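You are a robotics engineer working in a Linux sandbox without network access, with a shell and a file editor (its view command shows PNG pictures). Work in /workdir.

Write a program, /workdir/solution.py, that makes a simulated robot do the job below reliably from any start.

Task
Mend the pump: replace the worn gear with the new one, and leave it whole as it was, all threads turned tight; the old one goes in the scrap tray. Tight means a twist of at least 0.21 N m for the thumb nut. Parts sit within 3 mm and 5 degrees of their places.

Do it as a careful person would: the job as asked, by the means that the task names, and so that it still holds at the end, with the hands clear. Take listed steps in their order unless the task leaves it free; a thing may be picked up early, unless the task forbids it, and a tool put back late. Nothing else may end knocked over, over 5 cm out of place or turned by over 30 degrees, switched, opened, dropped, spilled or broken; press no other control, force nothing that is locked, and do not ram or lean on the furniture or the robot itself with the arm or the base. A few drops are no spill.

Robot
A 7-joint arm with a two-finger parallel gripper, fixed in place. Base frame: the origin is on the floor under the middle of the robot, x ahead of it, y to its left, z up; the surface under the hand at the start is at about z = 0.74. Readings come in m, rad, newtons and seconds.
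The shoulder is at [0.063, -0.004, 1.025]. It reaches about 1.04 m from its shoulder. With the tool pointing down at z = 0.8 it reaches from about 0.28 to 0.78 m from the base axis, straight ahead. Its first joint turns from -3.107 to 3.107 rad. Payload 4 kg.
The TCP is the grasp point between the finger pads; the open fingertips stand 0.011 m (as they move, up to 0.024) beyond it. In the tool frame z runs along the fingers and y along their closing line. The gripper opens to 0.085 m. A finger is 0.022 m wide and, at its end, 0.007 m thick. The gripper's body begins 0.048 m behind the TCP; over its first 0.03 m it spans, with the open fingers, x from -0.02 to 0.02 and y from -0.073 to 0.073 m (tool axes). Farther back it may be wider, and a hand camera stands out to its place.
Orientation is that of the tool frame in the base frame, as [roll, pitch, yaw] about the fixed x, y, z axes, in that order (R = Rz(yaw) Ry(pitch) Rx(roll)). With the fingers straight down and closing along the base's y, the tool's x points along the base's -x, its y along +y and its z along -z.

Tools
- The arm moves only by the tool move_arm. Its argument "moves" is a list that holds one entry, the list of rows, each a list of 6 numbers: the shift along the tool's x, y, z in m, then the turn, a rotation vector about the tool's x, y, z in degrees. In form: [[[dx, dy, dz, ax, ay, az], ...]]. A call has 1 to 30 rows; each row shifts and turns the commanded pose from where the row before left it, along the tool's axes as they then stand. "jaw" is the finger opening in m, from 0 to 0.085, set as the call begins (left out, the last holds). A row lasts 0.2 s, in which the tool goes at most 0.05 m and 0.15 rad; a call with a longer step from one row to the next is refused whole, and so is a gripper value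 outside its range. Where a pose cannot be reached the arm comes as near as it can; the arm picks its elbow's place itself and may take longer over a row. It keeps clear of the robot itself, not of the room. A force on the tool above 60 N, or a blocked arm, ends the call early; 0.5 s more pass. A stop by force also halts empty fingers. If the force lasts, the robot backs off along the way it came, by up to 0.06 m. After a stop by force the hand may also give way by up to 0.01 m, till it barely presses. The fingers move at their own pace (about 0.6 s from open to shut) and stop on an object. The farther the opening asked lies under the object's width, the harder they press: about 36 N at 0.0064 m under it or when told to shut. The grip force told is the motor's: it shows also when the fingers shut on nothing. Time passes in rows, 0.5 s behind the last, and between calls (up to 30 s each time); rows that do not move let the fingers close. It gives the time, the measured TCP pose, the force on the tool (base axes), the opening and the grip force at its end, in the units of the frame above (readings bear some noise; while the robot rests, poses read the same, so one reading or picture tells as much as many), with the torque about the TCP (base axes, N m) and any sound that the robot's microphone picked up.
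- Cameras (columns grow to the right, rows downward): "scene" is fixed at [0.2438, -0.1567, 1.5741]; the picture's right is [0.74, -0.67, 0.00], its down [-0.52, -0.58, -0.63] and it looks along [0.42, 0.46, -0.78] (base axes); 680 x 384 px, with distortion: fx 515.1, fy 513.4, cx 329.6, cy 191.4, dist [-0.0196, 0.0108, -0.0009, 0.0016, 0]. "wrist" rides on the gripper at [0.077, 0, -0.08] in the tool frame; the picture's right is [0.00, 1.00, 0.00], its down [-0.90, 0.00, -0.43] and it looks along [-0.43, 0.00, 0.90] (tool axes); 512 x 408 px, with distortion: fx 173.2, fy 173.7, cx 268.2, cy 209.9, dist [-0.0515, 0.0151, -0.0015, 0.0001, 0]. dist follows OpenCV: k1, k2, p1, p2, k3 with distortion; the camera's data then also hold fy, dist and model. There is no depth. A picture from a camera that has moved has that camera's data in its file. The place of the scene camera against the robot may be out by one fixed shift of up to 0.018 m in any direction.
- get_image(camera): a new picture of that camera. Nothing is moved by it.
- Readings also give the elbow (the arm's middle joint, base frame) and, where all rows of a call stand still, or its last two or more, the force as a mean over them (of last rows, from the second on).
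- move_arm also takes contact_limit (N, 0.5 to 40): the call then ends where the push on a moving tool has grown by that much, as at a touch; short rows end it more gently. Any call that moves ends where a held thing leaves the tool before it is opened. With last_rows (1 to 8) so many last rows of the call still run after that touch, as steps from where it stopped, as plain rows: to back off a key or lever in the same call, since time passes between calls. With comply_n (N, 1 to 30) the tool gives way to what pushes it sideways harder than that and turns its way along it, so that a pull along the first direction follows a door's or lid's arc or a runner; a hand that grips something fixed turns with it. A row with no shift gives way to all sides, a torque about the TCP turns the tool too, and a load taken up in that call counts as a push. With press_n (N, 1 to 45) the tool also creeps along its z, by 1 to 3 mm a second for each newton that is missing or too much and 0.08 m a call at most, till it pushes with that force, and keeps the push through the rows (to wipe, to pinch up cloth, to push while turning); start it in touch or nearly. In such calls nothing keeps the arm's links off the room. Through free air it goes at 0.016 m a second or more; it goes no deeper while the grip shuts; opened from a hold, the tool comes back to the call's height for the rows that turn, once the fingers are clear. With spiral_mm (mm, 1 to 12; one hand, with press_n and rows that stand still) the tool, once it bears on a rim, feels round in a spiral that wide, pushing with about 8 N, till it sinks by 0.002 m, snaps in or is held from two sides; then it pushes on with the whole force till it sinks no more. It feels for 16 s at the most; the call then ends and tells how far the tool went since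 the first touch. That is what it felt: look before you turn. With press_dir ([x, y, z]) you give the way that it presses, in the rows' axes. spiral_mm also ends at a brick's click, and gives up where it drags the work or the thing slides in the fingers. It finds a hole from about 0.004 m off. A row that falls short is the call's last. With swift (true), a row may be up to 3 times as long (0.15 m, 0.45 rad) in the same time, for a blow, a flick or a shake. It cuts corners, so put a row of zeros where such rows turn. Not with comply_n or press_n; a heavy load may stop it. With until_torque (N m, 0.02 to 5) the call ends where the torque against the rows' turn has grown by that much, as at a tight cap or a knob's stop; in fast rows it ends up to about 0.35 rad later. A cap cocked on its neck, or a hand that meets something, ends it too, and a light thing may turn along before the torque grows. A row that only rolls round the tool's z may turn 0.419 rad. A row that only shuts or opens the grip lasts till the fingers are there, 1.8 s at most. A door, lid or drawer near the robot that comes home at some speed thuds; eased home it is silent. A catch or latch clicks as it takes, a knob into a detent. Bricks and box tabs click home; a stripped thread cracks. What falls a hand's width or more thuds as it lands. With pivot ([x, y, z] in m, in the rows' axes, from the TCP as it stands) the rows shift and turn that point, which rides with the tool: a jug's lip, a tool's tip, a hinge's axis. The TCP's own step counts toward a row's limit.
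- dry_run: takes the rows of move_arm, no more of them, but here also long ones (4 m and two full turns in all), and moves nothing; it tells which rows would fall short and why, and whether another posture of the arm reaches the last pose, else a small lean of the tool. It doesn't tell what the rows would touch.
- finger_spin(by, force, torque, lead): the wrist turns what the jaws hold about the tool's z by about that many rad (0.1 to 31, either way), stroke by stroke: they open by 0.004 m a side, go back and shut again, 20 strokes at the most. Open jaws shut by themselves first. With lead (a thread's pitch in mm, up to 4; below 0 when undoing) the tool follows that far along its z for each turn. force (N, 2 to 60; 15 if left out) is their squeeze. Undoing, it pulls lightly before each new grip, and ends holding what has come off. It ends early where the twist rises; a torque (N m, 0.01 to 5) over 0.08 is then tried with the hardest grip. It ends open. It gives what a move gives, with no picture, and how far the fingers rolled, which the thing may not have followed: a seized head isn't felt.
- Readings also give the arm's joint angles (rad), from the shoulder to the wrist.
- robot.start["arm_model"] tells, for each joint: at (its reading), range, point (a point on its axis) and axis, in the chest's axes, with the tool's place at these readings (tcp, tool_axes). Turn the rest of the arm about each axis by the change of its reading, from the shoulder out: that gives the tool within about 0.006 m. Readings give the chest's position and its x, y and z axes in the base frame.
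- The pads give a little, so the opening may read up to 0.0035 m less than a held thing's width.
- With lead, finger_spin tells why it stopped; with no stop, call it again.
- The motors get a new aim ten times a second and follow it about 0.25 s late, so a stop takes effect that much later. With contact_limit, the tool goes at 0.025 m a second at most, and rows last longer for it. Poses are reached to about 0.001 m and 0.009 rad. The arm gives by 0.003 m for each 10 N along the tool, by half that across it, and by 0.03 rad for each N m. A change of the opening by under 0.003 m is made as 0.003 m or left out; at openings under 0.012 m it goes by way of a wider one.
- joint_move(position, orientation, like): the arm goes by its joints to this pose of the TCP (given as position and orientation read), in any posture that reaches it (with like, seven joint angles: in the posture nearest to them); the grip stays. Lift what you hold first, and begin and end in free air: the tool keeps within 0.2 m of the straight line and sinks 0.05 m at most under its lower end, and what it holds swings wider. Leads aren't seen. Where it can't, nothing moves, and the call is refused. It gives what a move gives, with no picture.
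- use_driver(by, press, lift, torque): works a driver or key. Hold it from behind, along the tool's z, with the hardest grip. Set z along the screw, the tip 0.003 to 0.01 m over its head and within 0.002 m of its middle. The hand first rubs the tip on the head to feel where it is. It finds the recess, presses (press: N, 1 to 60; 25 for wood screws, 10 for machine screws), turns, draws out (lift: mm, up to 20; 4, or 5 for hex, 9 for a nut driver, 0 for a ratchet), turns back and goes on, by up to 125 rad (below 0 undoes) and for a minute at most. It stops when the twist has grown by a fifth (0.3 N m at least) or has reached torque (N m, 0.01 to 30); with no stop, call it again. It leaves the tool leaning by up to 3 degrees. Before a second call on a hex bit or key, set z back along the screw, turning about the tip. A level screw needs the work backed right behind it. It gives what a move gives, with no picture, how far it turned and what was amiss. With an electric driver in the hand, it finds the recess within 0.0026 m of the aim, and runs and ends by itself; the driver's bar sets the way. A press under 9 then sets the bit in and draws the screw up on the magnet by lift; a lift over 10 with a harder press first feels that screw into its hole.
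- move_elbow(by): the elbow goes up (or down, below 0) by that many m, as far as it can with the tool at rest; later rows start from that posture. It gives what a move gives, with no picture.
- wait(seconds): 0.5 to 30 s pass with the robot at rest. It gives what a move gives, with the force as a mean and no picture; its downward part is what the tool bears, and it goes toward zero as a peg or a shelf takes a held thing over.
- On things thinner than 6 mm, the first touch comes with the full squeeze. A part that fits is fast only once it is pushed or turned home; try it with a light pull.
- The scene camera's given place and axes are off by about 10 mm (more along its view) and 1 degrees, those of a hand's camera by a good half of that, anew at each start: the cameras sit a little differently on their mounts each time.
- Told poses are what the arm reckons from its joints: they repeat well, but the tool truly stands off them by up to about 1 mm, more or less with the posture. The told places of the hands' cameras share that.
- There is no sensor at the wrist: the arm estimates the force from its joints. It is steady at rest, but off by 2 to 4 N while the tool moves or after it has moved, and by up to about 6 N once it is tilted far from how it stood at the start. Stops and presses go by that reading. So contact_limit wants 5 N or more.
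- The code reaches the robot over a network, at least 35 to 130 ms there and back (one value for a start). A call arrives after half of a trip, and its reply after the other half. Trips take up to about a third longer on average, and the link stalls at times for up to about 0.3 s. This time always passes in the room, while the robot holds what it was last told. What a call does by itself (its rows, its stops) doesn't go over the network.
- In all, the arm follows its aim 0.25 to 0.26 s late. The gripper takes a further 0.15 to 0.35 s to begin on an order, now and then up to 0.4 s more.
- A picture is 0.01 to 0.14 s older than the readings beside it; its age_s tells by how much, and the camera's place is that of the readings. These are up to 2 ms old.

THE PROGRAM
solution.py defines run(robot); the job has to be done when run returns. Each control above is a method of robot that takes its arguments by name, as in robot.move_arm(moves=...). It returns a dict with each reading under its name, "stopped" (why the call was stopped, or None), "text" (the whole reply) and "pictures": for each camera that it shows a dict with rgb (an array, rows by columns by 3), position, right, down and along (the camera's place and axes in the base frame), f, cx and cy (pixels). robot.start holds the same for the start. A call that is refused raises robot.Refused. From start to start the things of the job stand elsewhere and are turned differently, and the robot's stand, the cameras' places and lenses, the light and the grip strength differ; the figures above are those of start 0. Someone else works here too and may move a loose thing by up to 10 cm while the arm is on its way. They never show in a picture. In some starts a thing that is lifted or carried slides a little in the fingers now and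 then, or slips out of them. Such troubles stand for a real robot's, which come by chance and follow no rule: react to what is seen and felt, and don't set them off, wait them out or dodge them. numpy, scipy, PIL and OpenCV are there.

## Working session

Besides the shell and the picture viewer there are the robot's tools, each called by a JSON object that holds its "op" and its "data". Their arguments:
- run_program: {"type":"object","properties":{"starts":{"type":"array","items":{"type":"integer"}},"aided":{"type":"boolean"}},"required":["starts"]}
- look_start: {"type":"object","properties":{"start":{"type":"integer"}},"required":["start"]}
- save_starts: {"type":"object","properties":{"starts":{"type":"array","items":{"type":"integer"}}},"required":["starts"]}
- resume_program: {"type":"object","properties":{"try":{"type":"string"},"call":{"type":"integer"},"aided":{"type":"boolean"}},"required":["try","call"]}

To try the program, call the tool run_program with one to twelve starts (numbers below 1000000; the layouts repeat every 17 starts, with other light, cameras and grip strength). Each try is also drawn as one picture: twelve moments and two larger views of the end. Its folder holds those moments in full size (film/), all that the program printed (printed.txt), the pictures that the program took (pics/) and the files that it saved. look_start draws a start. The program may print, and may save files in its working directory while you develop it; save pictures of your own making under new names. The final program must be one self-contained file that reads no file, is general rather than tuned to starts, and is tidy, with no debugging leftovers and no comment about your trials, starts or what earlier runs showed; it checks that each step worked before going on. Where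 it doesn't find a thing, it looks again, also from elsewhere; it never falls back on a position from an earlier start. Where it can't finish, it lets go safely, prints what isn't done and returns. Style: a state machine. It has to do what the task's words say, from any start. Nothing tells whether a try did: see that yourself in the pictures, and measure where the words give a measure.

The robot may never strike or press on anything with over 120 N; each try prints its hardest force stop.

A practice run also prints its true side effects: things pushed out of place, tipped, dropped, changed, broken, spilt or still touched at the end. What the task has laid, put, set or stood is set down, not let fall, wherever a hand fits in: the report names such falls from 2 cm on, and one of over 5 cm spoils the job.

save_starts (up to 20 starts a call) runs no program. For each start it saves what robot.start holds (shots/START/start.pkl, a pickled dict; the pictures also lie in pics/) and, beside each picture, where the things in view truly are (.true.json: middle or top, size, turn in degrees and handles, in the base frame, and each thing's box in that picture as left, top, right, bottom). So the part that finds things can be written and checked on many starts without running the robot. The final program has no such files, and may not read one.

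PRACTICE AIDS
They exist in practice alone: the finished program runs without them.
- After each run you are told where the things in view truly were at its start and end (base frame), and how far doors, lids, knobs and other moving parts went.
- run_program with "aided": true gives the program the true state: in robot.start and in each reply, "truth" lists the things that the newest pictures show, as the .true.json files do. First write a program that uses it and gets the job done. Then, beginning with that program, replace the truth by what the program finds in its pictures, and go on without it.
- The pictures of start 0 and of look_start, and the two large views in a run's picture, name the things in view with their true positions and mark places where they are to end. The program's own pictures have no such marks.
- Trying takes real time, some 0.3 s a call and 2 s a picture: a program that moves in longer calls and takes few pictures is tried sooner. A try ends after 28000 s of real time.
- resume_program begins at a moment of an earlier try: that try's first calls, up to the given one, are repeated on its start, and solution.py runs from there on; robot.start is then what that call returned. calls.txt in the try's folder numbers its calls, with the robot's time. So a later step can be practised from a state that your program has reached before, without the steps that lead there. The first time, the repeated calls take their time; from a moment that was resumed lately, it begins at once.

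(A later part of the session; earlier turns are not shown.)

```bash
        return self.pump @ frame((along, 0, height))

    def place_pump(self, place):
        yaw = yaw_of(place) + np.pi * (place[:3, 1] @ (place[:3, 3] - self.arm.shoulder) < 0)
        self.pump = frame([*place[:2, 3], self.table], yaw)

    def solids(self, without=None):
        parts = [part for part in self.parts if part not in (without, self.arm.load)]
        return np.concatenate([apply(self.pump, PUMP), *(apply(part.place, part.kind.solid) for part in parts)])

    def chart(self, views):
        """Whatever else covers the mat is an obstacle: low, or behind the pump the leaflet that leans back."""
        cell = 0.004
        along, across = np.meshgrid(np.arange(-0.5, 0.5, cell), np.arange(-0.42, 0.36, cell), indexing="ij")
        grid = apply(self.pump, np.dstack([along, across, 0 * along]))
        layers = from_above(views, "thing", grid)
        mat = (layers < 0.4).any(0) | (from_above(views, "yellow", grid) > 0.8).any(0) & (across > -0.09)
        unknown = ~mat & (cKDTree(self.solids()[:, :2]).query(grid[..., :2], distance_upper_bound=0.02)[0] > 0.008)
        tall = ndimage.binary_opening(ndimage.binary_closing(unknown & (across > 0.05)), np.ones((12, 12)))
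        tall = ndimage.binary_dilation(tall)
        low = grid[ndimage.binary_opening(unknown & np.isfinite(layers).any(0))]
        rise = np.minimum(tall.cumsum(1) * cell * LEAFLET_SLOPE, 0.27)
        self.others = np.concatenate([grid[tall] + rise[tall, None] * UP, low + 0.02 * UP, low + 0.01 * UP])
        front = across < -0.09
        self.spots, self.room = grid[front], ndimage.distance_transform_edt(np.pad(mat, 1))[1:-1, 1:-1][front] * cell

    def obstacles(self, without=None):
        return cKDTree(np.concatenate([self.others, self.solids(without)]))

    def possible(self, part, place):
        """Whether a part could be at a place: not inside anything, and borne by something."""
        distances = self.obstacles(part).query(apply(place, part.kind.solid), distance_upper_bound=0.01)[0]
        lowest = part.kind.lowest(place) - self.table
        return lowest > -0.007 and (distances < 0.0025).mean() < 0.2 and min(lowest, distances.min()) < 0.008

    def gaps(self, pose, spheres, obstacles):
        """Distance of each sphere of the hand from the table and from the nearest obstacle."""
        centres = apply(tool_of(pose), spheres[:, :3])
        distances = obstacles.query(centres, distance_upper_bound=0.1)[0]
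        return np.minimum(distances, centres[:, 2] - self.table) - spheres[:, 3]

    def trouble(self, pose, opening, obstacles):
        """Cost of a pose: none if it is roomy and near in heading, infinite if it is out of reach or hits something."""
        if not self.arm.reaches(pose):
            return np.inf
        spheres = hand_spheres(opening)
        gaps = self.gaps(pose, spheres, obstacles)
        if gaps.min() < 0.001 or self.gaps(backed(pose, APPROACH / 2), spheres, obstacles).min() < 0.001:
            return np.inf
        cramped = np.maximum(0.008 + spheres[:, 3] / 2 - gaps, 0).sum()
        wound = max(abs(self.arm.posture(pose)[2]) - 2.5, 0)
        return 30 * cramped + 2 * wound + np.linalg.norm(pose[4:]) + 0.08 * abs(pose[3] - self.arm.aim[3])

    def best_grasp(self, part, place):
        """Cost, pose and grip of the best way to take a part that stands at a place."""
        obstacles = self.obstacles(part)
        best = np.inf, None, None
        for cost, bite, grip in sorted(part.kind.grasps(place), key=lambda grasp: grasp[0]):
            if cost < best[0] and bite[2, 2] < -0.55:
                pose = self.arm.unwound(pose_of(bite @ frame((BITE - fingertip(grip.width)) * UP)))
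                cost += self.trouble(pose, grip.opening, obstacles)
                if cost < best[0] and self.arm.reaches(backed(pose, APPROACH)):
                    best = cost, pose, grip
        return best

    def releases(self, part, spot, floor, tilt):
        """Cost, pose and placement for each way to set the held part down at a spot with that tilt."""
        obstacles = self.obstacles()
        level = part.hold[1 if part.grip.low else 0, :3]  # the tool's axis that stays level
        spin = np.pi / 2 - np.arctan2(level[1], level[0])
        for yaw, flip in itertools.product(turns(24), turns(2)):
            place = part.kind.resting(np.r_[spot[:2], yaw, tilt, spin + flip], floor)
            tool = place @ np.linalg.inv(part.hold)
            if tool[2, 2] < -0.5:
                pose = self.arm.unwound(pose_of(tool))
                cost = self.trouble(pose, part.grip.opening, obstacles)
                if cost < np.inf and self.arm.reaches(backed(pose, APPROACH)):
                    yield cost, pose, place

    def free_spot(self, near, radius):
        """The place nearest to a point, in front of the pump and in easy reach, with the mat bare around it."""
        room = np.minimum(self.room, cKDTree(self.solids()[:, :2]).query(self.spots[:, :2])[0])
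        reach = np.linalg.norm(self.spots[:, :2] - self.arm.shoulder[:2], axis=1)
        faults = np.maximum(radius - room, 0) + np.maximum(abs(reach - 0.5) - 0.11, 0)
        return self.spots[(np.linalg.norm(self.spots - near, axis=1) + 10 * faults).argmin()]

    def shun(self, spot):
        self.room = np.minimum(self.room, np.linalg.norm(self.spots - spot, axis=1) - 0.04)

    def route(self, goal, opening):
        """Poses that lead to the goal as low and as straight as the obstacles allow."""
        arm, obstacles, spheres = self.arm, self.obstacles(), hand_spheres(opening)
        if arm.load:
            spheres = np.r_[spheres, np.pad(apply(arm.load.hold, arm.load.kind.solid[::5]), [(0, 0), (0, 1)])]
        best = -np.inf, None
        for retreat, rise in itertools.product((0, 0.08, 0.16), (0.115, 0.135, 0.16, 0.2, 0.25)):
            first, last = (shifted(pose, max(self.table + rise - pose[2], 0) * UP) for pose in (arm.aim, goal))
            way = [first, *(shifted(pose, -retreat * self.pump[:3, 1]) for pose in (first, last) if retreat), last]
            way = [arm.within_reach(pose) for pose in way]
            gap = min(self.gaps(pose, spheres, obstacles).min()
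                      for a, b in zip(way, way[1:]) for pose in np.linspace(a, b, 25))
            if gap > best[0] + 0.002:
                best = gap, [*way, goal]
            if gap > 0.015:
                break
        return best[1]
EOF
cat > g_skills.py <<'EOF'
from g_bench import *
# ---------------------------------------------------------------- skills

SURE = 0.52  # likeness from which a part on the table counts as seen
FAINT = 0.38  # the same for a part on or against something, where its outline shows less
OPEN = 0.085


class Worker:
    """Looking, picking, setting down and fitting."""

    def __init__(self, robot):
        self.robot = robot
        self.arm = Arm(robot)
        self.bench = Bench(self.arm)
        self.mount = np.zeros(6)  # how the hand camera sits off its told place: shift and turn

    def travel(self, goal, opening=OPEN):
        """Go through free air; a held part stays in the fingers, else they take the opening."""
        arm = self.arm
        if arm.load:
            stop = arm.move(*self.bench.route(goal, arm.load.grip.width))
        else:
            stop = arm.move(*self.bench.route(goal, opening), jaw=opening)
        if stop:
            raise Setback(f"the arm didn't get there ({stop})")

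    def look(self):
        return View(self.robot.get_image(camera="wrist")["pictures"]["wrist"], self.mount)

    def look_down(self, point, offsets, rise=0.16):
        """Views of a point from above, one from each offset as far as the hand can get there."""
        arm, bench, views = self.arm, self.bench, []
        obstacles, height = bench.obstacles(), max(bench.table + rise, 2 * point[2] - bench.table + 0.05)
        for offset in offsets:
            ways = []
            for share, heading in itertools.product((1, 0.5, 0), arm.aim[3] + turns(12)):
                position = point + share * offset - 0.045 * direction(heading)
                pose = arm.unwound(arm.within_reach(np.r_[position[:2], height, heading, 0, 0]))
                ways.append((bench.trouble(pose, OPEN, obstacles) - 2 * share, pose))
            cost, pose = min(ways, key=lambda way: way[0])
            if cost < np.inf:
                self.travel(pose)
                views.append(self.look())
        return views

    def look_around(self, point):
        return self.look_down(point, [0.08 * direction(yaw_of(self.bench.pump) + a - np.pi / 2) for a in turns(3)])

    def touch(self, point, above=0.025):
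        """How far over a point the shut fingers feel a surface."""
        arm = self.arm
        pose = arm.unwound(np.r_[point + fingertip(0) * UP, arm.aim[3], 0, 0])
        if abs(arm.posture(pose)[2]) > 2.6:
            pose = arm.rolled(pose[:3], 0)
        self.travel(shifted(pose, above * UP), 0.001)
        arm.feel_to(shifted(pose, -0.012 * UP), 6)
        rise = arm.height - pose[2]
        arm.move(shifted(pose, above * UP))
        return rise

    def rise_of(self, part, above=0.025):
        """How far a part stands over its seat, by touch."""
        return self.touch(apply(part.seat, part.kind.height * UP), above)

    def identify(self, part, views, centre, radius, anywhere=True):
        """Take the best match for a part in the views, on the table or else anywhere; tells whether there is one."""
        bench, kind = self.bench, part.kind
        others, solids = cKDTree(bench.others[:, :2]), cKDTree(bench.solids(part))

        def vacant(point):
            return min(others.query(point[:2])[0], solids.query(point)[0]) > 0.005

        def ranked(found, least, askew):
            return [(score - 0.07 * askew + 0.03 * (abs(place[2, 2] - part.place[2, 2]) < 0.1), place, askew)
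                    for score, place in found
                    if score > least and vacant(kind.middle(place)) and bench.possible(part, place)]

        matches = ranked(search(views, kind, centre, radius, [bench.table], vacant), SURE, False) if views else []
        if anywhere and len(views) > 1 and not any(match[0] > CLEAR for match in matches):
            floors = bench.table + np.arange(0, 0.095, 0.01)
            found = [loosen(views, kind, part.place), *search(views, kind, centre, radius, floors, vacant)]
            matches += ranked(found, FAINT, True)
        if matches:
            _, place, part.askew = max(matches, key=lambda match: match[0])
            part.place = oriented(views, place, part.place) if kind is COVER else place
        return bool(matches)

    def locate(self, part):
        """Find a part near its last known place, else anywhere in reach; gives the views that show it."""
        bench = self.bench
        stations = [bench.on_pump(u, v) for u in (0, -0.22, 0.22, -0.42, 0.42) for v in (0, -0.2)]
        stations = [point for point in stations if 0.3 < np.linalg.norm((point - self.arm.shoulder)[:2]) < 0.8]
        last = np.r_[part.middle[:2], bench.table] if part.kind.lowest(part.place) > bench.table + 0.01 else part.middle
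        for point in [last, *sorted(stations, key=lambda station: np.linalg.norm(station - last))]:
            views = self.look_around(point)
            if self.identify(part, views, point, 0.2):
                if np.linalg.norm((part.middle - point)[:2]) < 0.05:
                    return views
                views = self.look_around(part.middle)
                if self.identify(part, views, part.middle, 0.05):
                    return views
            elif point is last and part.seat is not None and np.linalg.norm((last - part.seat[:3, 3])[:2]) < 0.05:
                rise = self.rise_of(part, 0.045)
                if -0.0025 < rise < 0.03:
                    part.place, part.askew = frame(rise * UP) @ part.seat, True
                    return []
        raise Setback(f"{part} isn't to be seen")

    def approach(self, part):
        """Bring the open fingers before the best grasp on a part, and give its pose and grip."""
        _, pose, grip = self.bench.best_grasp(part, part.place)
        if pose is None:
            raise Setback(f"the hand doesn't fit in at {part}")
        hover = backed(pose, APPROACH)
        if np.abs(hover - self.arm.aim).max() > 0.02 or abs(self.arm.reading["grip_width"] - grip.opening) > 0.003:
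            self.travel(hover, grip.opening)
        self.arm.steady(hover)
        return pose, grip

    def still_there(self, part, views):
        """From the approach: check and sharpen what the views showed of a part."""
        near = self.look()
        return (self.identify(part, [*views, near], part.middle, 0.02)
                and likeness([near], part.kind.bodies, part.place) > 0.2)

    def pick(self, part):
        """Take a part from wherever it is by now, unless the hand holds it already."""
        arm = self.arm
        if arm.load is part:
            return
        for _ in range(3):
            views = [] if part.seated else self.locate(part)
            self.approach(part)
            if not views or self.still_there(part, views):
                break
        else:
            raise Setback(f"{part} isn't where it was seen")
        pose, grip = self.approach(part)
        if arm.feel_to(pose, 8) > 0.004:
            raise Setback(f"the fingers met something on the way to {part}")
        if not arm.close_on(grip):
            raise Setback(f"the fingers missed {part}")
        hold = np.linalg.inv(tool_of(arm.measured())) @ part.place
        if grip.low:  # the pads centre the part and turn it square to them
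            along = hold[:3, 0 if part.kind is COVER else 2]
            centre = apply(hold, (grip.low + BITE) * UP)
            hold = frame(centre * [0, -1, 0]) @ turned(np.cross(along, along * [1, 0, 1]), centre) @ hold
        self.lift(part, hold, grip)

    def lift(self, part, hold, grip):
        """Raise a gripped part gently off the table, or till it is clear of the pump."""
        arm, lowest = self.arm, part.kind.lowest(part.place) - self.bench.table
        part.hold, part.grip, arm.load = hold, grip, part
        rise = 0.03 if lowest < 0.008 else max(STUD_TOP + 0.01 - lowest, 0.015)
        if arm.feel_to(arm.within_reach(shifted(arm.aim, rise * UP)), 15) > 0.005:
            arm.load = None
            raise Setback(f"{part} is stuck")

    def release(self, place):
        """Open, note where the part now is, and back away from it."""
        arm = self.arm
        part, arm.load = arm.load, None
        part.place = place
        arm.jaw(part.grip.opening)
        arm.move(backed(arm.aim, APPROACH))

    def lower(self, pose, place):
        """From above a pose: set the held part down till it bears, and let go."""
        if self.arm.feel_to(shifted(pose, -0.012 * UP)) > 0.021:
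            self.bench.shun(place[:3, 3])
            raise Setback(f"{self.arm.load} met something on the way down")
        self.release(place)

    def park(self, near):
        """Set the held part on a free place: upright, or failing that so that the next grasp can turn it further."""
        bench, part = self.bench, self.arm.load
        spot = bench.free_spot(near, 0.1 if part.kind is COVER or part.hold[2, 2] > -0.9 else 0.06)
        for tilt in (0, np.pi / 2, np.pi):
            ways = sorted(bench.releases(part, spot, bench.table, tilt), key=lambda way: way[0])
            if tilt:
                ways = [(cost + bench.best_grasp(part, place)[0], pose, place) for cost, pose, place in ways[:16]]
            elif part.kind is COVER:
                ways = [(cost - place[:3, 0] @ part.seat[:3, 0], pose, place) for cost, pose, place in ways]
            if ways:
                _, pose, place = min(ways, key=lambda way: way[0])
                self.travel(shifted(pose, 0.025 * UP))
                return self.lower(pose, place)
        bench.shun(spot)
        raise Setback(f"there is no way to set {part} down")

    def put_aside(self, part, near):
        """Bring a part to stand upright on a free place, over as many grasps as that takes."""
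        for _ in range(5):
            self.pick(part)
            self.park(near)
            if part.place[2, 2] > 0.99:
                return
        raise Setback(f"{part} doesn't stand up")

    def fetch(self, part):
        """Get a part into the hand along its axis, standing it up in the open first if it takes that."""
        for _ in range(4):
            self.pick(part)
            if part.grip.width == part.kind.grips[0].width and part.hold[2, 2] < -0.997 and not part.askew:
                return
            self.put_aside(part, self.bench.on_pump(0, -0.15))
        raise Setback(f"{part} can't be held upright")

    def check_hold(self):
        """See how the held gear is turned, and whether it has slid between the pads."""
        part, view = self.arm.load, self.look()
        tool, bite = tool_of(self.arm.measured()), (fingertip(part.grip.width) - BITE) * UP

        def slid(x):
            return frame((x[0], 0, x[1])) @ turned((0, x[2], 0), bite) @ part.hold @ frame(yaw=x[3])

        def shows(x):
            return likeness([view], part.kind.bodies, tool @ slid(x))

        fits = [fit([view], part.kind.bodies, lambda x: tool @ slid(x), [0, 0, 0, spin], [0.001, 0.001, 0.01, 0.1],
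                    (8, 5, 3, 2, 2)) for spin in (0, -TOOTH / 3, TOOTH / 3)]
        best = max(fits, key=shows)
        if shows(best) > SURE:
            part.hold = slid(best if np.hypot(*best[:2]) > 0.0015 else best * [0, 0, 0, 1])

    def home_pose(self, place):
        """The pose in which the held part is at a place."""
        return self.arm.unwound(pose_of(place @ np.linalg.inv(self.arm.load.hold)))

    def present(self, place):
        """Hold the part over a place on the pump, clear of the studs."""
        pose = shifted(self.home_pose(place), (self.bench.table + STUD_TOP + 0.012 - place[2, 3]) * UP)
        if np.abs(pose - self.arm.aim).max() > 0.02:
            self.travel(pose)
        self.arm.steady(pose)

    def insert(self, pose, force):
        """Lower the held part toward a pose, feeling round for the way in if it hangs; tells how far it stays over."""
        arm = self.arm
        arm.feel_to(shifted(arm.aim, (pose[2] - 0.004 - arm.aim[2]) * UP))
        if arm.height - pose[2] > 0.003:
            arm.move(arm.aim, arm.aim, arm.aim, bound=True, press_n=force, spiral_mm=4)
        return arm.height - pose[2]
EOF
python3 - <<'EOF'
from sub import sub
sub('g_arm.py','''    def holds(self, grip):
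        return -0.004 < self.reading["grip_width"] - grip.width < 0.003

''','')
sub('g_arm.py','''    def feel_to(''','''    def close_on(self, grip):
        """Shut the fingers; tells whether they stop at the grip's width."""
        self.jaw(0)
        return -0.004 < self.reading["grip_width"] - grip.width < 0.003

    def steady(self, pose):
        """Take up what is left of the way to a nearby pose."""
        for _ in range(2):
            miss = self.measured() - pose
            if np.linalg.norm(miss[:3]) > 0.0007 or np.linalg.norm(miss[3:]) > 0.008:
                self.move(pose)

    def feel_to(''')
sub('g_arm.py','f"the {lost.kind.name} slipped','f"{lost} slipped')
EOF
cat > g_job.py <<'EOF'
from g_skills import *
# ---------------------------------------------------------------- the job

STROKE = 5.0  # of the wrist, in rad
TWIST = 0.4  # N m, well over what counts as tight
PATIENCE = 5  # setbacks that one step may have


class State(Enum):
    FIND_PUMP = auto()
    SURVEY = auto()
    REMOVE_NUTS = auto()
    REMOVE_COVER = auto()
    FIND_WORN_GEAR = auto()
    SCRAP_WORN_GEAR = auto()
    FIT_NEW_GEAR = auto()
    FIT_COVER = auto()
    FIT_NUTS = auto()
    TIGHTEN_NUTS = auto()
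    CHECK = auto()
    DONE = auto()


class Repair(Worker):
    """The state machine. Each state has a method of its name that does one step, checks it and gives the next state.

    After a setback the hand gets clear and the state is entered again; it takes up the work as it then finds it."""

    def __init__(self, robot):
        super().__init__(robot)
        self.cover = self.tray = self.new = self.worn = self.kept = None
        self.nuts = []
        self.pending = []  # the nuts that the present state has yet to deal with

    # -- finding everything

    def find_pump(self):
        arm, bench = self.arm, self.bench
        arm.elbow_up()
        floors = [bench.table + COVER_SEAT]
        for bearing in (0.9, -0.9, 0):
            scene = View(self.robot.get_image(camera="scene")["pictures"]["scene"])
            for score, place in search([scene], COVER, arm.shoulder, 0.85, floors)[:4:3]:
                if score > 0.4:
                    pose = arm.rolled(np.r_[place[:2, 3], bench.table + 0.24], 1.5)
                    arm.move(arm.within_reach(shifted(pose, -0.05 * direction(pose[3]))), jaw=OPEN)
                    found = search([self.look()], COVER, place[:3, 3], 0.15, floors)
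                    if found and found[0][0] > 0.25:
                        bench.place_pump(found[0][1])
                        return State.SURVEY
            arm.move(arm.rolled(arm.shoulder + 0.4 * direction(bearing) + 0.05 * UP, 0))
        raise Setback("the pump isn't to be seen")

    def tour(self, stops):
        """Views from stops given as along, across and height from the pump, and roll."""
        arm, bench, views = self.arm, self.bench, []
        for *position, roll in stops:
            pose = np.r_[bench.on_pump(*position), yaw_of(bench.pump) + np.pi / 2 + roll, 0, 0]
            arm.move(arm.unwound(arm.within_reach(pose)), jaw=OPEN)
            views.append(self.look())
        return views

    def calibrate(self, views):
        """Fit the pump's place and the camera's mount together."""
        bench = self.bench
        bodies = [([COVER.corners + COVER_SEAT * UP], "blue"), (PLATE, "thing"),
                  ([piece + [side * STUD, 0, NUT_SEAT] for piece in NUT.pieces for side in (-1, 1)], "dark")]

        def place_of(x):
            self.mount[:] = x[3:]
            return frame([*x[:2], bench.table], x[2])

        start = np.r_[bench.pump[:2, 3], yaw_of(bench.pump), self.mount]
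        spread = [0.02, 0.02, 0.1, *[0.01] * 6]
        place = place_of(fit(views, bodies, place_of, start, spread, (24, 18, 12, 8, 5, 3, 2, 2)))
        if likeness(views, bodies[:1], place) < 0.4:
            self.mount[:] = 0
            raise Setback("the pictures of the pump don't agree")
        bench.pump = place

    def survey(self):
        """Look at the pump from all sides and feel its height, find the tray and the new gear, and map the table."""
        bench = self.bench
        around = [(0.03 * np.sin(roll), -0.03 * np.cos(roll), 0.145, roll) for roll in (2.3, 0.8, -0.8, -2.3)]
        over = [(u, v, 0.21, 0) for u, v in ((-0.2, -0.04), (-0.12, -0.2), (0.12, -0.2), (0.2, -0.04), (0, -0.04))]
        farther = [(u, v, 0.3, 0) for u, v in ((0.35, -0.15), (0, -0.25), (-0.35, -0.15), (0, -0.1))]
        views = self.tour(around[:2] + over + around[2:])
        self.calibrate(views)
        bench.table += self.touch(bench.on_pump(height=NUT_SEAT))
        self.calibrate(views)
        self.cover = Part(COVER, seat=bench.seat(0, COVER_SEAT))
        self.nuts = [Part(NUT, seat=bench.seat(side * STUD, NUT_SEAT)) for side in (-1, 1)]
        self.tray, self.new = Part(TRAY, bench.pump), Part(NEW_GEAR, bench.pump)
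        bench.parts = [self.cover, *self.nuts]
        for part in (self.tray, self.new):
            if not self.identify(part, views, bench.on_pump(), 0.42, anywhere=False):
                views += self.tour(farther)
                if not self.identify(part, views, bench.on_pump(), 0.6, anywhere=False):
                    raise Setback(f"{part} isn't to be seen")
            bench.parts.append(part)
        bench.chart(views)
        self.pending = list(self.nuts)
        return State.REMOVE_NUTS

    # -- working a nut on its stud

    def nut_pose(self, nut, rise, roll):
        """Pose that grips a nut which is so far up its stud."""
        return self.arm.rolled(apply(nut.seat, (rise + NUT_GRIP.low + fingertip(NUT_GRIP.width)) * UP), roll)

    def grip_nut(self, pose):
        """Grip a nut on its stud: anew after rolling back, or else coming from above."""
        arm = self.arm
        if np.linalg.norm(pose[:3] - arm.measured()[:3]) < 0.008:
            arm.jaw(NUT_GRIP.opening)
            arm.move(shifted(arm.aim, (pose[2] - arm.aim[2]) * UP))
            arm.move(shifted(arm.aim, roll=pose[3] - arm.aim[3]))
            arm.steady(pose)
        else:
            self.travel(shifted(pose, 0.03 * UP), NUT_GRIP.opening)
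            arm.steady(shifted(pose, 0.03 * UP))
            if arm.feel_to(pose, 8) > 0.004:
                raise Setback("the fingers met something on the way to the thumb nut")
        if not arm.close_on(NUT_GRIP):
            raise Setback("the fingers missed the thumb nut")

    def stroke(self, angle, **options):
        """Turn the gripped nut along its thread; above 0 undoes. Tells what stopped it."""
        return self.arm.move(shifted(self.arm.aim, angle * LEAD * UP, angle), bound=True, **options)

    def comes_off(self):
        """Whether the gripped nut follows a light pull."""
        before = self.arm.height
        self.arm.move(shifted(self.arm.aim, 0.005 * UP), bound=True)
        return self.arm.height - before > 0.0035

    def unscrew(self, nut):
        rise = self.rise_of(nut)
        if rise < -0.003:
            nut.place = nut.seat.copy()
            raise Setback("the thumb nut isn't on its stud")
        for _ in range(14):
            self.grip_nut(self.nut_pose(nut, rise, -STROKE / 2))
            stop = self.stroke(STROKE)
            if stop:
                raise Setback(f"the thumb nut doesn't turn ({stop})")
            rise = min(rise + STROKE * LEAD, 0.008)
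            if self.comes_off():
                return self.lift(nut, frame((NUT_GRIP.low + fingertip(NUT_GRIP.width)) * UP, 0, np.pi), NUT_GRIP)
        raise Setback("the thumb nut doesn't come off")

    def start_thread(self, nut):
        arm = self.arm
        self.fetch(nut)
        place = nut.seat @ frame(yaw=self.nut_pose(nut, 0, STROKE / 2)[3] - self.home_pose(nut.seat)[3])
        self.present(place)
        if self.insert(self.home_pose(place), 6) > 0.012:
            raise Setback("the thumb nut doesn't find its stud")
        self.stroke(-STROKE, press_n=5)
        if self.comes_off():
            raise Setback("the thumb nut doesn't take the thread")
        self.release(nut.seat)

    def run_down(self, nut):
        """Screw a nut to within a short turn of the cover."""
        rise = self.rise_of(nut)
        if not -0.002 < rise < 0.009:
            nut.place = nut.seat.copy()
            raise Setback("the thumb nut isn't on its stud")
        while rise > 5 * LEAD:
            self.grip_nut(self.nut_pose(nut, rise, STROKE / 2))
            angle = min(STROKE, rise / LEAD - 4)
            rise -= angle * LEAD
            if self.stroke(-angle, until_torque=0.3):
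                break
        self.arm.jaw(NUT_GRIP.opening)

    # -- taking the pump apart

    def remove_nuts(self):
        nut = self.pending[0]
        if nut.seated:
            self.unscrew(nut)
        self.put_aside(nut, self.bench.on_pump((-0.13, 0.13)[self.nuts.index(nut)], -0.12))
        self.pending.remove(nut)
        return State.REMOVE_NUTS if self.pending else State.REMOVE_COVER

    def remove_cover(self):
        self.put_aside(self.cover, self.bench.on_pump(0, -0.14))
        return State.FIND_WORN_GEAR

    def teeth(self, seat, views, colour):
        """What the views show of a colour at even steps round the ring of teeth of a gear in its seat."""
        face = (GEAR_FACE - GEAR_SEAT) * UP
        ring = [[face + radius * direction(a) for a in turns(120)] for radius in (0.0145, 0.0155, 0.0165)]
        return np.nanmean(from_above(views, colour, apply(seat, ring)), (0, 1))

    def find_worn_gear(self):
        bench = self.bench
        views = self.look_down(bench.on_pump(), [0 * UP], 0.13)
        seats = [bench.seat(side * BORE, GEAR_SEAT) for side in (-1, 1)]
        rust = [self.teeth(seat, views, "brown").mean() for seat in seats]
        if not abs(rust[1] - rust[0]) > 0.08:
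            raise Setback("it isn't clear which gear is worn")
        self.kept, self.worn = Part(NEW_GEAR, seat=seats[np.argmin(rust)]), Part(WORN_GEAR, seat=seats[np.argmax(rust)])
        self.new.seat = self.worn.seat
        bench.parts += [self.kept, self.worn]
        return State.SCRAP_WORN_GEAR

    def scrapped(self):
        """Whether the worn gear is seen to lie in the tray."""
        self.locate(self.worn)
        self.identify(self.tray, [self.look()], self.tray.middle, 0.13)
        x, y, _ = apply(np.linalg.inv(self.tray.place), self.worn.middle)
        return abs(x) < 0.052 and abs(y) < 0.032 and WORN_GEAR.lowest(self.worn.place) < self.bench.table + 0.012

    def lay_in_tray(self):
        bench, tray = self.bench, self.tray
        for _ in range(4):
            ways = [(cost + 3 * tilt + 5 * abs(along), pose, place)
                    for tilt in (0, 0.25, 0.53, 1.57, 2.08) for along in (0, -0.02, 0.02) for cost, pose, place
                    in bench.releases(self.worn, apply(tray.place, [along, 0, 0]), bench.table + TRAY_FLOOR, tilt)]
            if not ways:
                raise Setback("the hand doesn't fit in at the scrap tray")
            _, pose, place = min(ways, key=lambda way: way[0])
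            self.travel(shifted(pose, 0.04 * UP))
            expected = cKDTree(apply(tray.place, TRAY.corners))
            if not self.identify(tray, [self.look()], tray.middle, 0.13):
                self.locate(tray)
            if expected.query(apply(tray.place, TRAY.corners))[0].max() < 0.006:
                return self.lower(pose, place)
        raise Setback("the scrap tray isn't where it was seen")

    def scrap_worn_gear(self):
        for _ in range(3):
            if not self.worn.seated and self.scrapped():
                return State.CHECK if self.new.seated else State.FIT_NEW_GEAR
            self.pick(self.worn)
            self.lay_in_tray()
        raise Setback("the worn gear doesn't stay in the tray")

    # -- putting it together

    def fit_new_gear(self):
        arm, bench, gear = self.arm, self.bench, self.new
        views = self.look_down(self.kept.seat[:3, 3], [0 * UP], 0.13)
        mesh = TOOTH / 2 - np.angle(self.teeth(self.kept.seat, views, "light") @ np.exp(10j * turns(120))) / 10
        self.fetch(gear)

        def awkwardness(place):
            return bench.trouble(shifted(self.home_pose(place), 0.003 * UP), gear.grip.opening, obstacles)

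        obstacles = bench.obstacles()
        place = min((gear.seat @ frame(yaw=mesh + a) for a in turns(10)), key=awkwardness)
        self.present(place)
        self.check_hold()
        for turn in (0, TOOTH / 3, -TOOTH / 3):
            self.present(place @ frame(yaw=turn))
            if self.insert(self.home_pose(place), 8) < 0.006:
                return self.confirm(gear, 0.003, State.FIT_COVER)
            arm.feel_to(shifted(arm.aim, 0.03 * UP), 15)
        raise Setback("the new gear doesn't go in")

    def fit_cover(self):
        self.fetch(self.cover)
        for _ in range(3):
            self.present(self.cover.seat)
            if self.insert(self.home_pose(self.cover.seat), 10) < 0.008:
                self.pending = list(self.nuts)
                return self.confirm(self.cover, 0.002, State.FIT_NUTS)
            self.arm.feel_to(shifted(self.arm.aim, 0.03 * UP), 15)
        raise Setback("the cover doesn't go on")

    def confirm(self, part, slack, state):
        """Let go of a fitted part and feel that it is down in its seat; then the given state follows."""
        self.release(part.seat.copy())
        if abs(self.rise_of(part)) > slack:
            raise Setback(f"{part} isn't seated")
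        part.place = part.seat
        return state

    def fit_nuts(self):
        nut = self.pending[0]
        if not nut.seated:
            self.start_thread(nut)
        self.run_down(nut)
        self.pending.remove(nut)
        if self.pending:
            return State.FIT_NUTS
        self.pending = self.nuts[::-1]
        return State.TIGHTEN_NUTS

    def tighten_nuts(self):
        """A nut is tight when a further go reaches the twist without turning it, and it is down on the cover."""
        arm, nut = self.arm, self.pending[0]
        self.grip_nut(self.nut_pose(nut, 0.001, 0.5))
        for _ in range(8):
            stop = arm.call(self.robot.finger_spin, by=12, lead=2000 * np.pi * LEAD, torque=TWIST, force=30)
            if "torque asked for" in stop and abs(arm.reading["fingers rolled"]) < 0.5:
                break
        else:
            raise Setback("the thumb nut doesn't get tight")
        arm.move(shifted(arm.aim, 0.035 * UP), jaw=NUT_GRIP.opening)
        if abs(self.rise_of(nut)) > 0.002:
            raise Setback("the thumb nut is tight but not down on the cover")
        self.pending.remove(nut)
        return State.TIGHTEN_NUTS if self.pending else State.CHECK

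    def check(self):
        """The worn gear must still be in the tray; the hand ends high over the table."""
        if not self.scrapped():
            return State.SCRAP_WORN_GEAR
        self.travel(self.arm.rolled(self.bench.on_pump(0, -0.15, 0.25), 0))
        return State.DONE

    # -- running it

    def get_clear(self):
        """After a setback: draw back upward, and set down whatever the hand holds."""
        arm = self.arm
        for _ in range(4):
            try:
                if not arm.load:
                    arm.jaw(min(arm.reading["grip_width"] + 0.012, OPEN))
                rise = max(self.bench.table + 0.14 - arm.aim[2], 0)
                arm.feel_to(arm.within_reach(shifted(arm.aim, rise * UP)), 15)
                return self.park(self.bench.on_pump(0, -0.15)) if arm.load else None
            except (Setback, self.robot.Refused) as setback:
                print(f"While getting clear: {setback}")
        if arm.load:
            arm.feel_to(np.r_[arm.aim[:2], self.bench.table, arm.aim[3:]])
            self.release(tool_of(arm.aim) @ arm.load.hold)

    def run(self):
        state, setbacks = State.FIND_PUMP, Counter()
        while state is not State.DONE:
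            try:
                state = getattr(self, state.name.lower())()
            except (Setback, self.robot.Refused) as setback:
                print(f"{state.name}: {setback}")
                self.get_clear()
                setbacks[state] += 1
                if setbacks[state] > PATIENCE:
                    print("Not done:", ", ".join(s.name for s in State if state.value <= s.value < State.DONE.value))
                    return
        print("The pump is mended and the worn gear lies in the scrap tray.")


def run(robot):
    Repair(robot).run()
EOF
python3 - <<'EOF'
s=open('/workdir/dev/harness.py').read()
a=s.index("_wrap(Worker, 'touch'"); b=s.index("_search = search")
s=s[:a]+'''_wrap(Worker, 'touch', lambda s, r, *a: f"{r*1000:.1f} mm")
_wrap(Worker, 'check_hold', lambda s, r: _f(s.arm.load.hold))
_wrap(Worker, 'lift', lambda s, r, *a: f"{_f(s.arm.load.hold)} {s.arm.load.grip}")
_wrap(Worker, 'insert', lambda s, r, *a: f"{r*1000:.1f} mm")
_wrap(Worker, 'identify', lambda s, r, p, *a: f"{r} {p.middle} t{np.degrees(np.arccos(np.clip(p.place[2,2],-1,1))):.0f} askew {p.askew}")
_wrap(Repair, 'teeth', lambda s, r, *a: f"{a[2]} mean {r.mean():.2f} amp {abs(r @ np.exp(10j*turns(120)))/60:.2f} phase {np.degrees(np.angle(r @ np.exp(10j*turns(120))))/10:.1f}")
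_wrap(Worker, 'park'); _wrap(Worker, 'pick'); _wrap(Repair, 'get_clear'); _wrap(Repair, 'unscrew'); _wrap(Repair, 'start_thread'); _wrap(Repair, 'run_down')
'''+s[b:]
s=s.replace("log('  inhand', x * 1000, round(likeness(views, bodies[0], place_of(start)), 2), round(likeness(views, bodies[0], place_of(x)), 2))","log('  inhand', x * 1000, round(likeness(views, bodies, place_of(start)), 2), round(likeness(views, bodies, place_of(x)), 2))")
s=s.replace("min(1,F[2,2])","np.clip(F[2,2],-1,1)")
s=s.replace('''        log(f"> {name}",''','''        if name not in ('identify', 'teeth'): log(f"> {name}",''')
open('/workdir/dev/harness.py','w').write(s)
EOF
python3 build.py; sed -i 's/kind.pieces,F)/[q for b in kind.bodies for q in b[0]],F)/' rep.py
cat > t18.py <<'EOF'
from t16 import *
def mkjob(run):
    N=int(run.split('start')[1]); D=[pic(run,n) for n in nums(run)[2:11]]
    job=Repair(FakeRobot(N if N<21 else 5)); b=job.bench; last=pic(run,nums(run)[-1]); b.pump=last['pump']; b.table=last['table']; job.mount[:]=last['mount']
    views=[View(d['p'],job.mount) for d in D]
    job.cover=Part(COVER,seat=b.seat(0,COVER_SEAT)); job.nuts=[Part(NUT,seat=b.seat(s*STUD,NUT_SEAT)) for s in (-1,1)]
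    job.tray,job.new=Part(TRAY,b.pump),Part(NEW_GEAR,b.pump); b.parts=[job.cover,*job.nuts]
    for part in (job.tray,job.new):
        assert job.identify(part,views,b.on_pump(),0.42,False); b.parts.append(part)
    b.chart(views); job.arm.aim=last['pose']
    return job
if __name__=='__main__':
  jobs={}
  for run,tag,pt,D,t in cases():
    if len(sys.argv)>1 and run[9:] not in sys.argv[1:]: continue
    if run not in jobs: t0=time.time(); jobs[run]=mkjob(run); print('survey %.0fs'%(time.time()-t0))
    job=jobs[run]; b=job.bench
    V=[View(d['p'],d['mount']) for d in D]; kind=K[t['name']]; c=np.array(t['centre'])
    b.parts=[job.tray]+([job.cover,job.new] if tag.startswith('nut') else [Part(NEW_GEAR,seat=b.seat(-BORE,GEAR_SEAT))])+([job.nuts[1]] if tag=='nutA' else [])
    part=Part(kind,frame(np.r_[pt[:2],0.84],yaw_of(b.pump)))
    t0=time.time(); ok=job.identify(part,V,pt,0.28 if np.linalg.norm((c-pt)[:2])>0.19 else 0.2); t1=time.time()
    cost,pose,grip=b.best_grasp(part,part.place)
    print(run[9:],tag,'z',c[2],'t',t['tilt'],'|',ok,np.round((part.middle-c)*1000).astype(int),'t%.0f'%np.degrees(np.arccos(np.clip(part.place[2,2],-1,1))),part.askew,'%.0fs'%(t1-t0),'| %.1f'%cost,pose is not None and (np.round(np.degrees(np.linalg.norm(pose[4:]))),grip.width,grip.opening),'%.0fs'%(time.time()-t1),flush=True)
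EOF
timeout 560 python3 t18.py
```

```text
1366 lines
survey 3s
1 nutA z 0.75 t 180 | True [ 0  0 -1] t180 False 0s | 7.2 (np.float64(40.0), 0.0275, 0.044) 0s
1 nutB z 0.754 t 90 | True [-120 -156   -5] t180 False 0s | 7.2 (np.float64(40.0), 0.0275, 0.044) 0s
1 worn z 0.811 t 0 | True [ 0  0 -4] t2 True 4s | 0.0 (np.float64(2.0), 0.012, 0.03) 0s
survey 3s
11 nutA z 0.75 t 180 | True [0 1 0] t180 False 0s | 7.1 (np.float64(40.0), 0.0275, 0.044) 0s
11 nutB z 0.753 t 180 | True [-17 247  -3] t180 False 0s | 7.1 (np.float64(40.0), 0.0275, 0.044) 0s
survey 18s
13 nutA z 0.763 t 14 | True [-1  2  2] t72 True 2s | 7.0 (np.float64(28.0), 0.0275, 0.044) 0s
13 nutB z 0.75 t 180 | True [-1  0 -1] t180 False 0s | 7.2 (np.float64(40.0), 0.0275, 0.044) 0s
13 worn z 0.811 t 0 | True [ 1  0 -2] t1 True 8s | 0.0 (np.float64(1.0), 0.012, 0.03) 0s
13 new z 0.757 t 120 | True [-1  0  0] t120 False 1s | 13.2 (np.float64(0.0), 0.036, 0.056) 0s
13 cover z 0.751 t 0 | True [-1  0  0] t0 False 0s | 0.1 (np.float64(0.0), 0.056, 0.078) 0s
survey 3s
14 nutA z 0.75 t 180 | True [ 1 -2  0] t180 False 0s | 7.1 (np.float64(40.0), 0.0275, 0.044) 0s
14 nutB z 0.75 t 180 | True [ 1 -2  0] t180 False 0s | 7.2 (np.float64(40.0), 0.0275, 0.044) 0s
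14 worn z 0.811 t 0 | True [ 1 -2 -4] t4 True 4s | 0.1 (np.float64(4.0), 0.012, 0.03) 0s
14 new z 0.758 t 90 | True [ 0 -1  0] t91 True 14s | 15.3 (np.float64(15.0), 0.036, 0.056) 0s
14 cover z 0.751 t 180 | True [ 0 -1  0] t180 False 0s | 6.9 (np.float64(45.0), 0.056, 0.078) 0s
survey 3s
16 nutA z 0.753 t 51 | True [-4  2 -4] t0 False 0s | 1.3 (np.float64(0.0), 0.0275, 0.044) 0s
16 nutB z 0.754 t 90 | True [-1  1 -1] t89 False 0s | 4.4 (np.float64(39.0), 0.0275, 0.044) 0s
16 worn z 0.811 t 0 | True [-1  1 -3] t3 True 4s | 0.1 (np.float64(3.0), 0.012, 0.03) 0s
16 new z 0.824 t 14 | True [-2  1 -2] t14 True 13s | 0.3 (np.float64(14.0), 0.012, 0.03) 0s
16 cover z 0.751 t 180 | True [-2  2 -1] t180 False 0s | 6.9 (np.float64(45.0), 0.056, 0.078) 0s
survey 3s
22 nutA z 0.754 t 90 | True [-1  0 -1] t90 False 0s | 4.6 (np.float64(40.0), 0.0275, 0.044) 0s
22 nutB z 0.754 t 90 | True [-1 -1 -1] t89 False 0s | 5.8 (np.float64(39.0), 0.0275, 0.044) 0s
survey 3s
5 nutA z 0.75 t 180 | True [-2  1 -2] t180 False 0s | 7.2 (np.float64(40.0), 0.0275, 0.044) 0s
5 nutB z 0.75 t 180 | True [-51  39  -2] t180 False 0s | 7.2 (np.float64(40.0), 0.0275, 0.044) 0s
survey 14s
8 nutA z 0.75 t 180 | True [ 0  1 -1] t180 False 0s | 7.1 (np.float64(40.0), 0.0275, 0.044) 0s
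8 nutB z 0.749 t 0 | True [0 0 0] t0 False 0s | 1.0 (np.float64(0.0), 0.0275, 0.044) 0s
```

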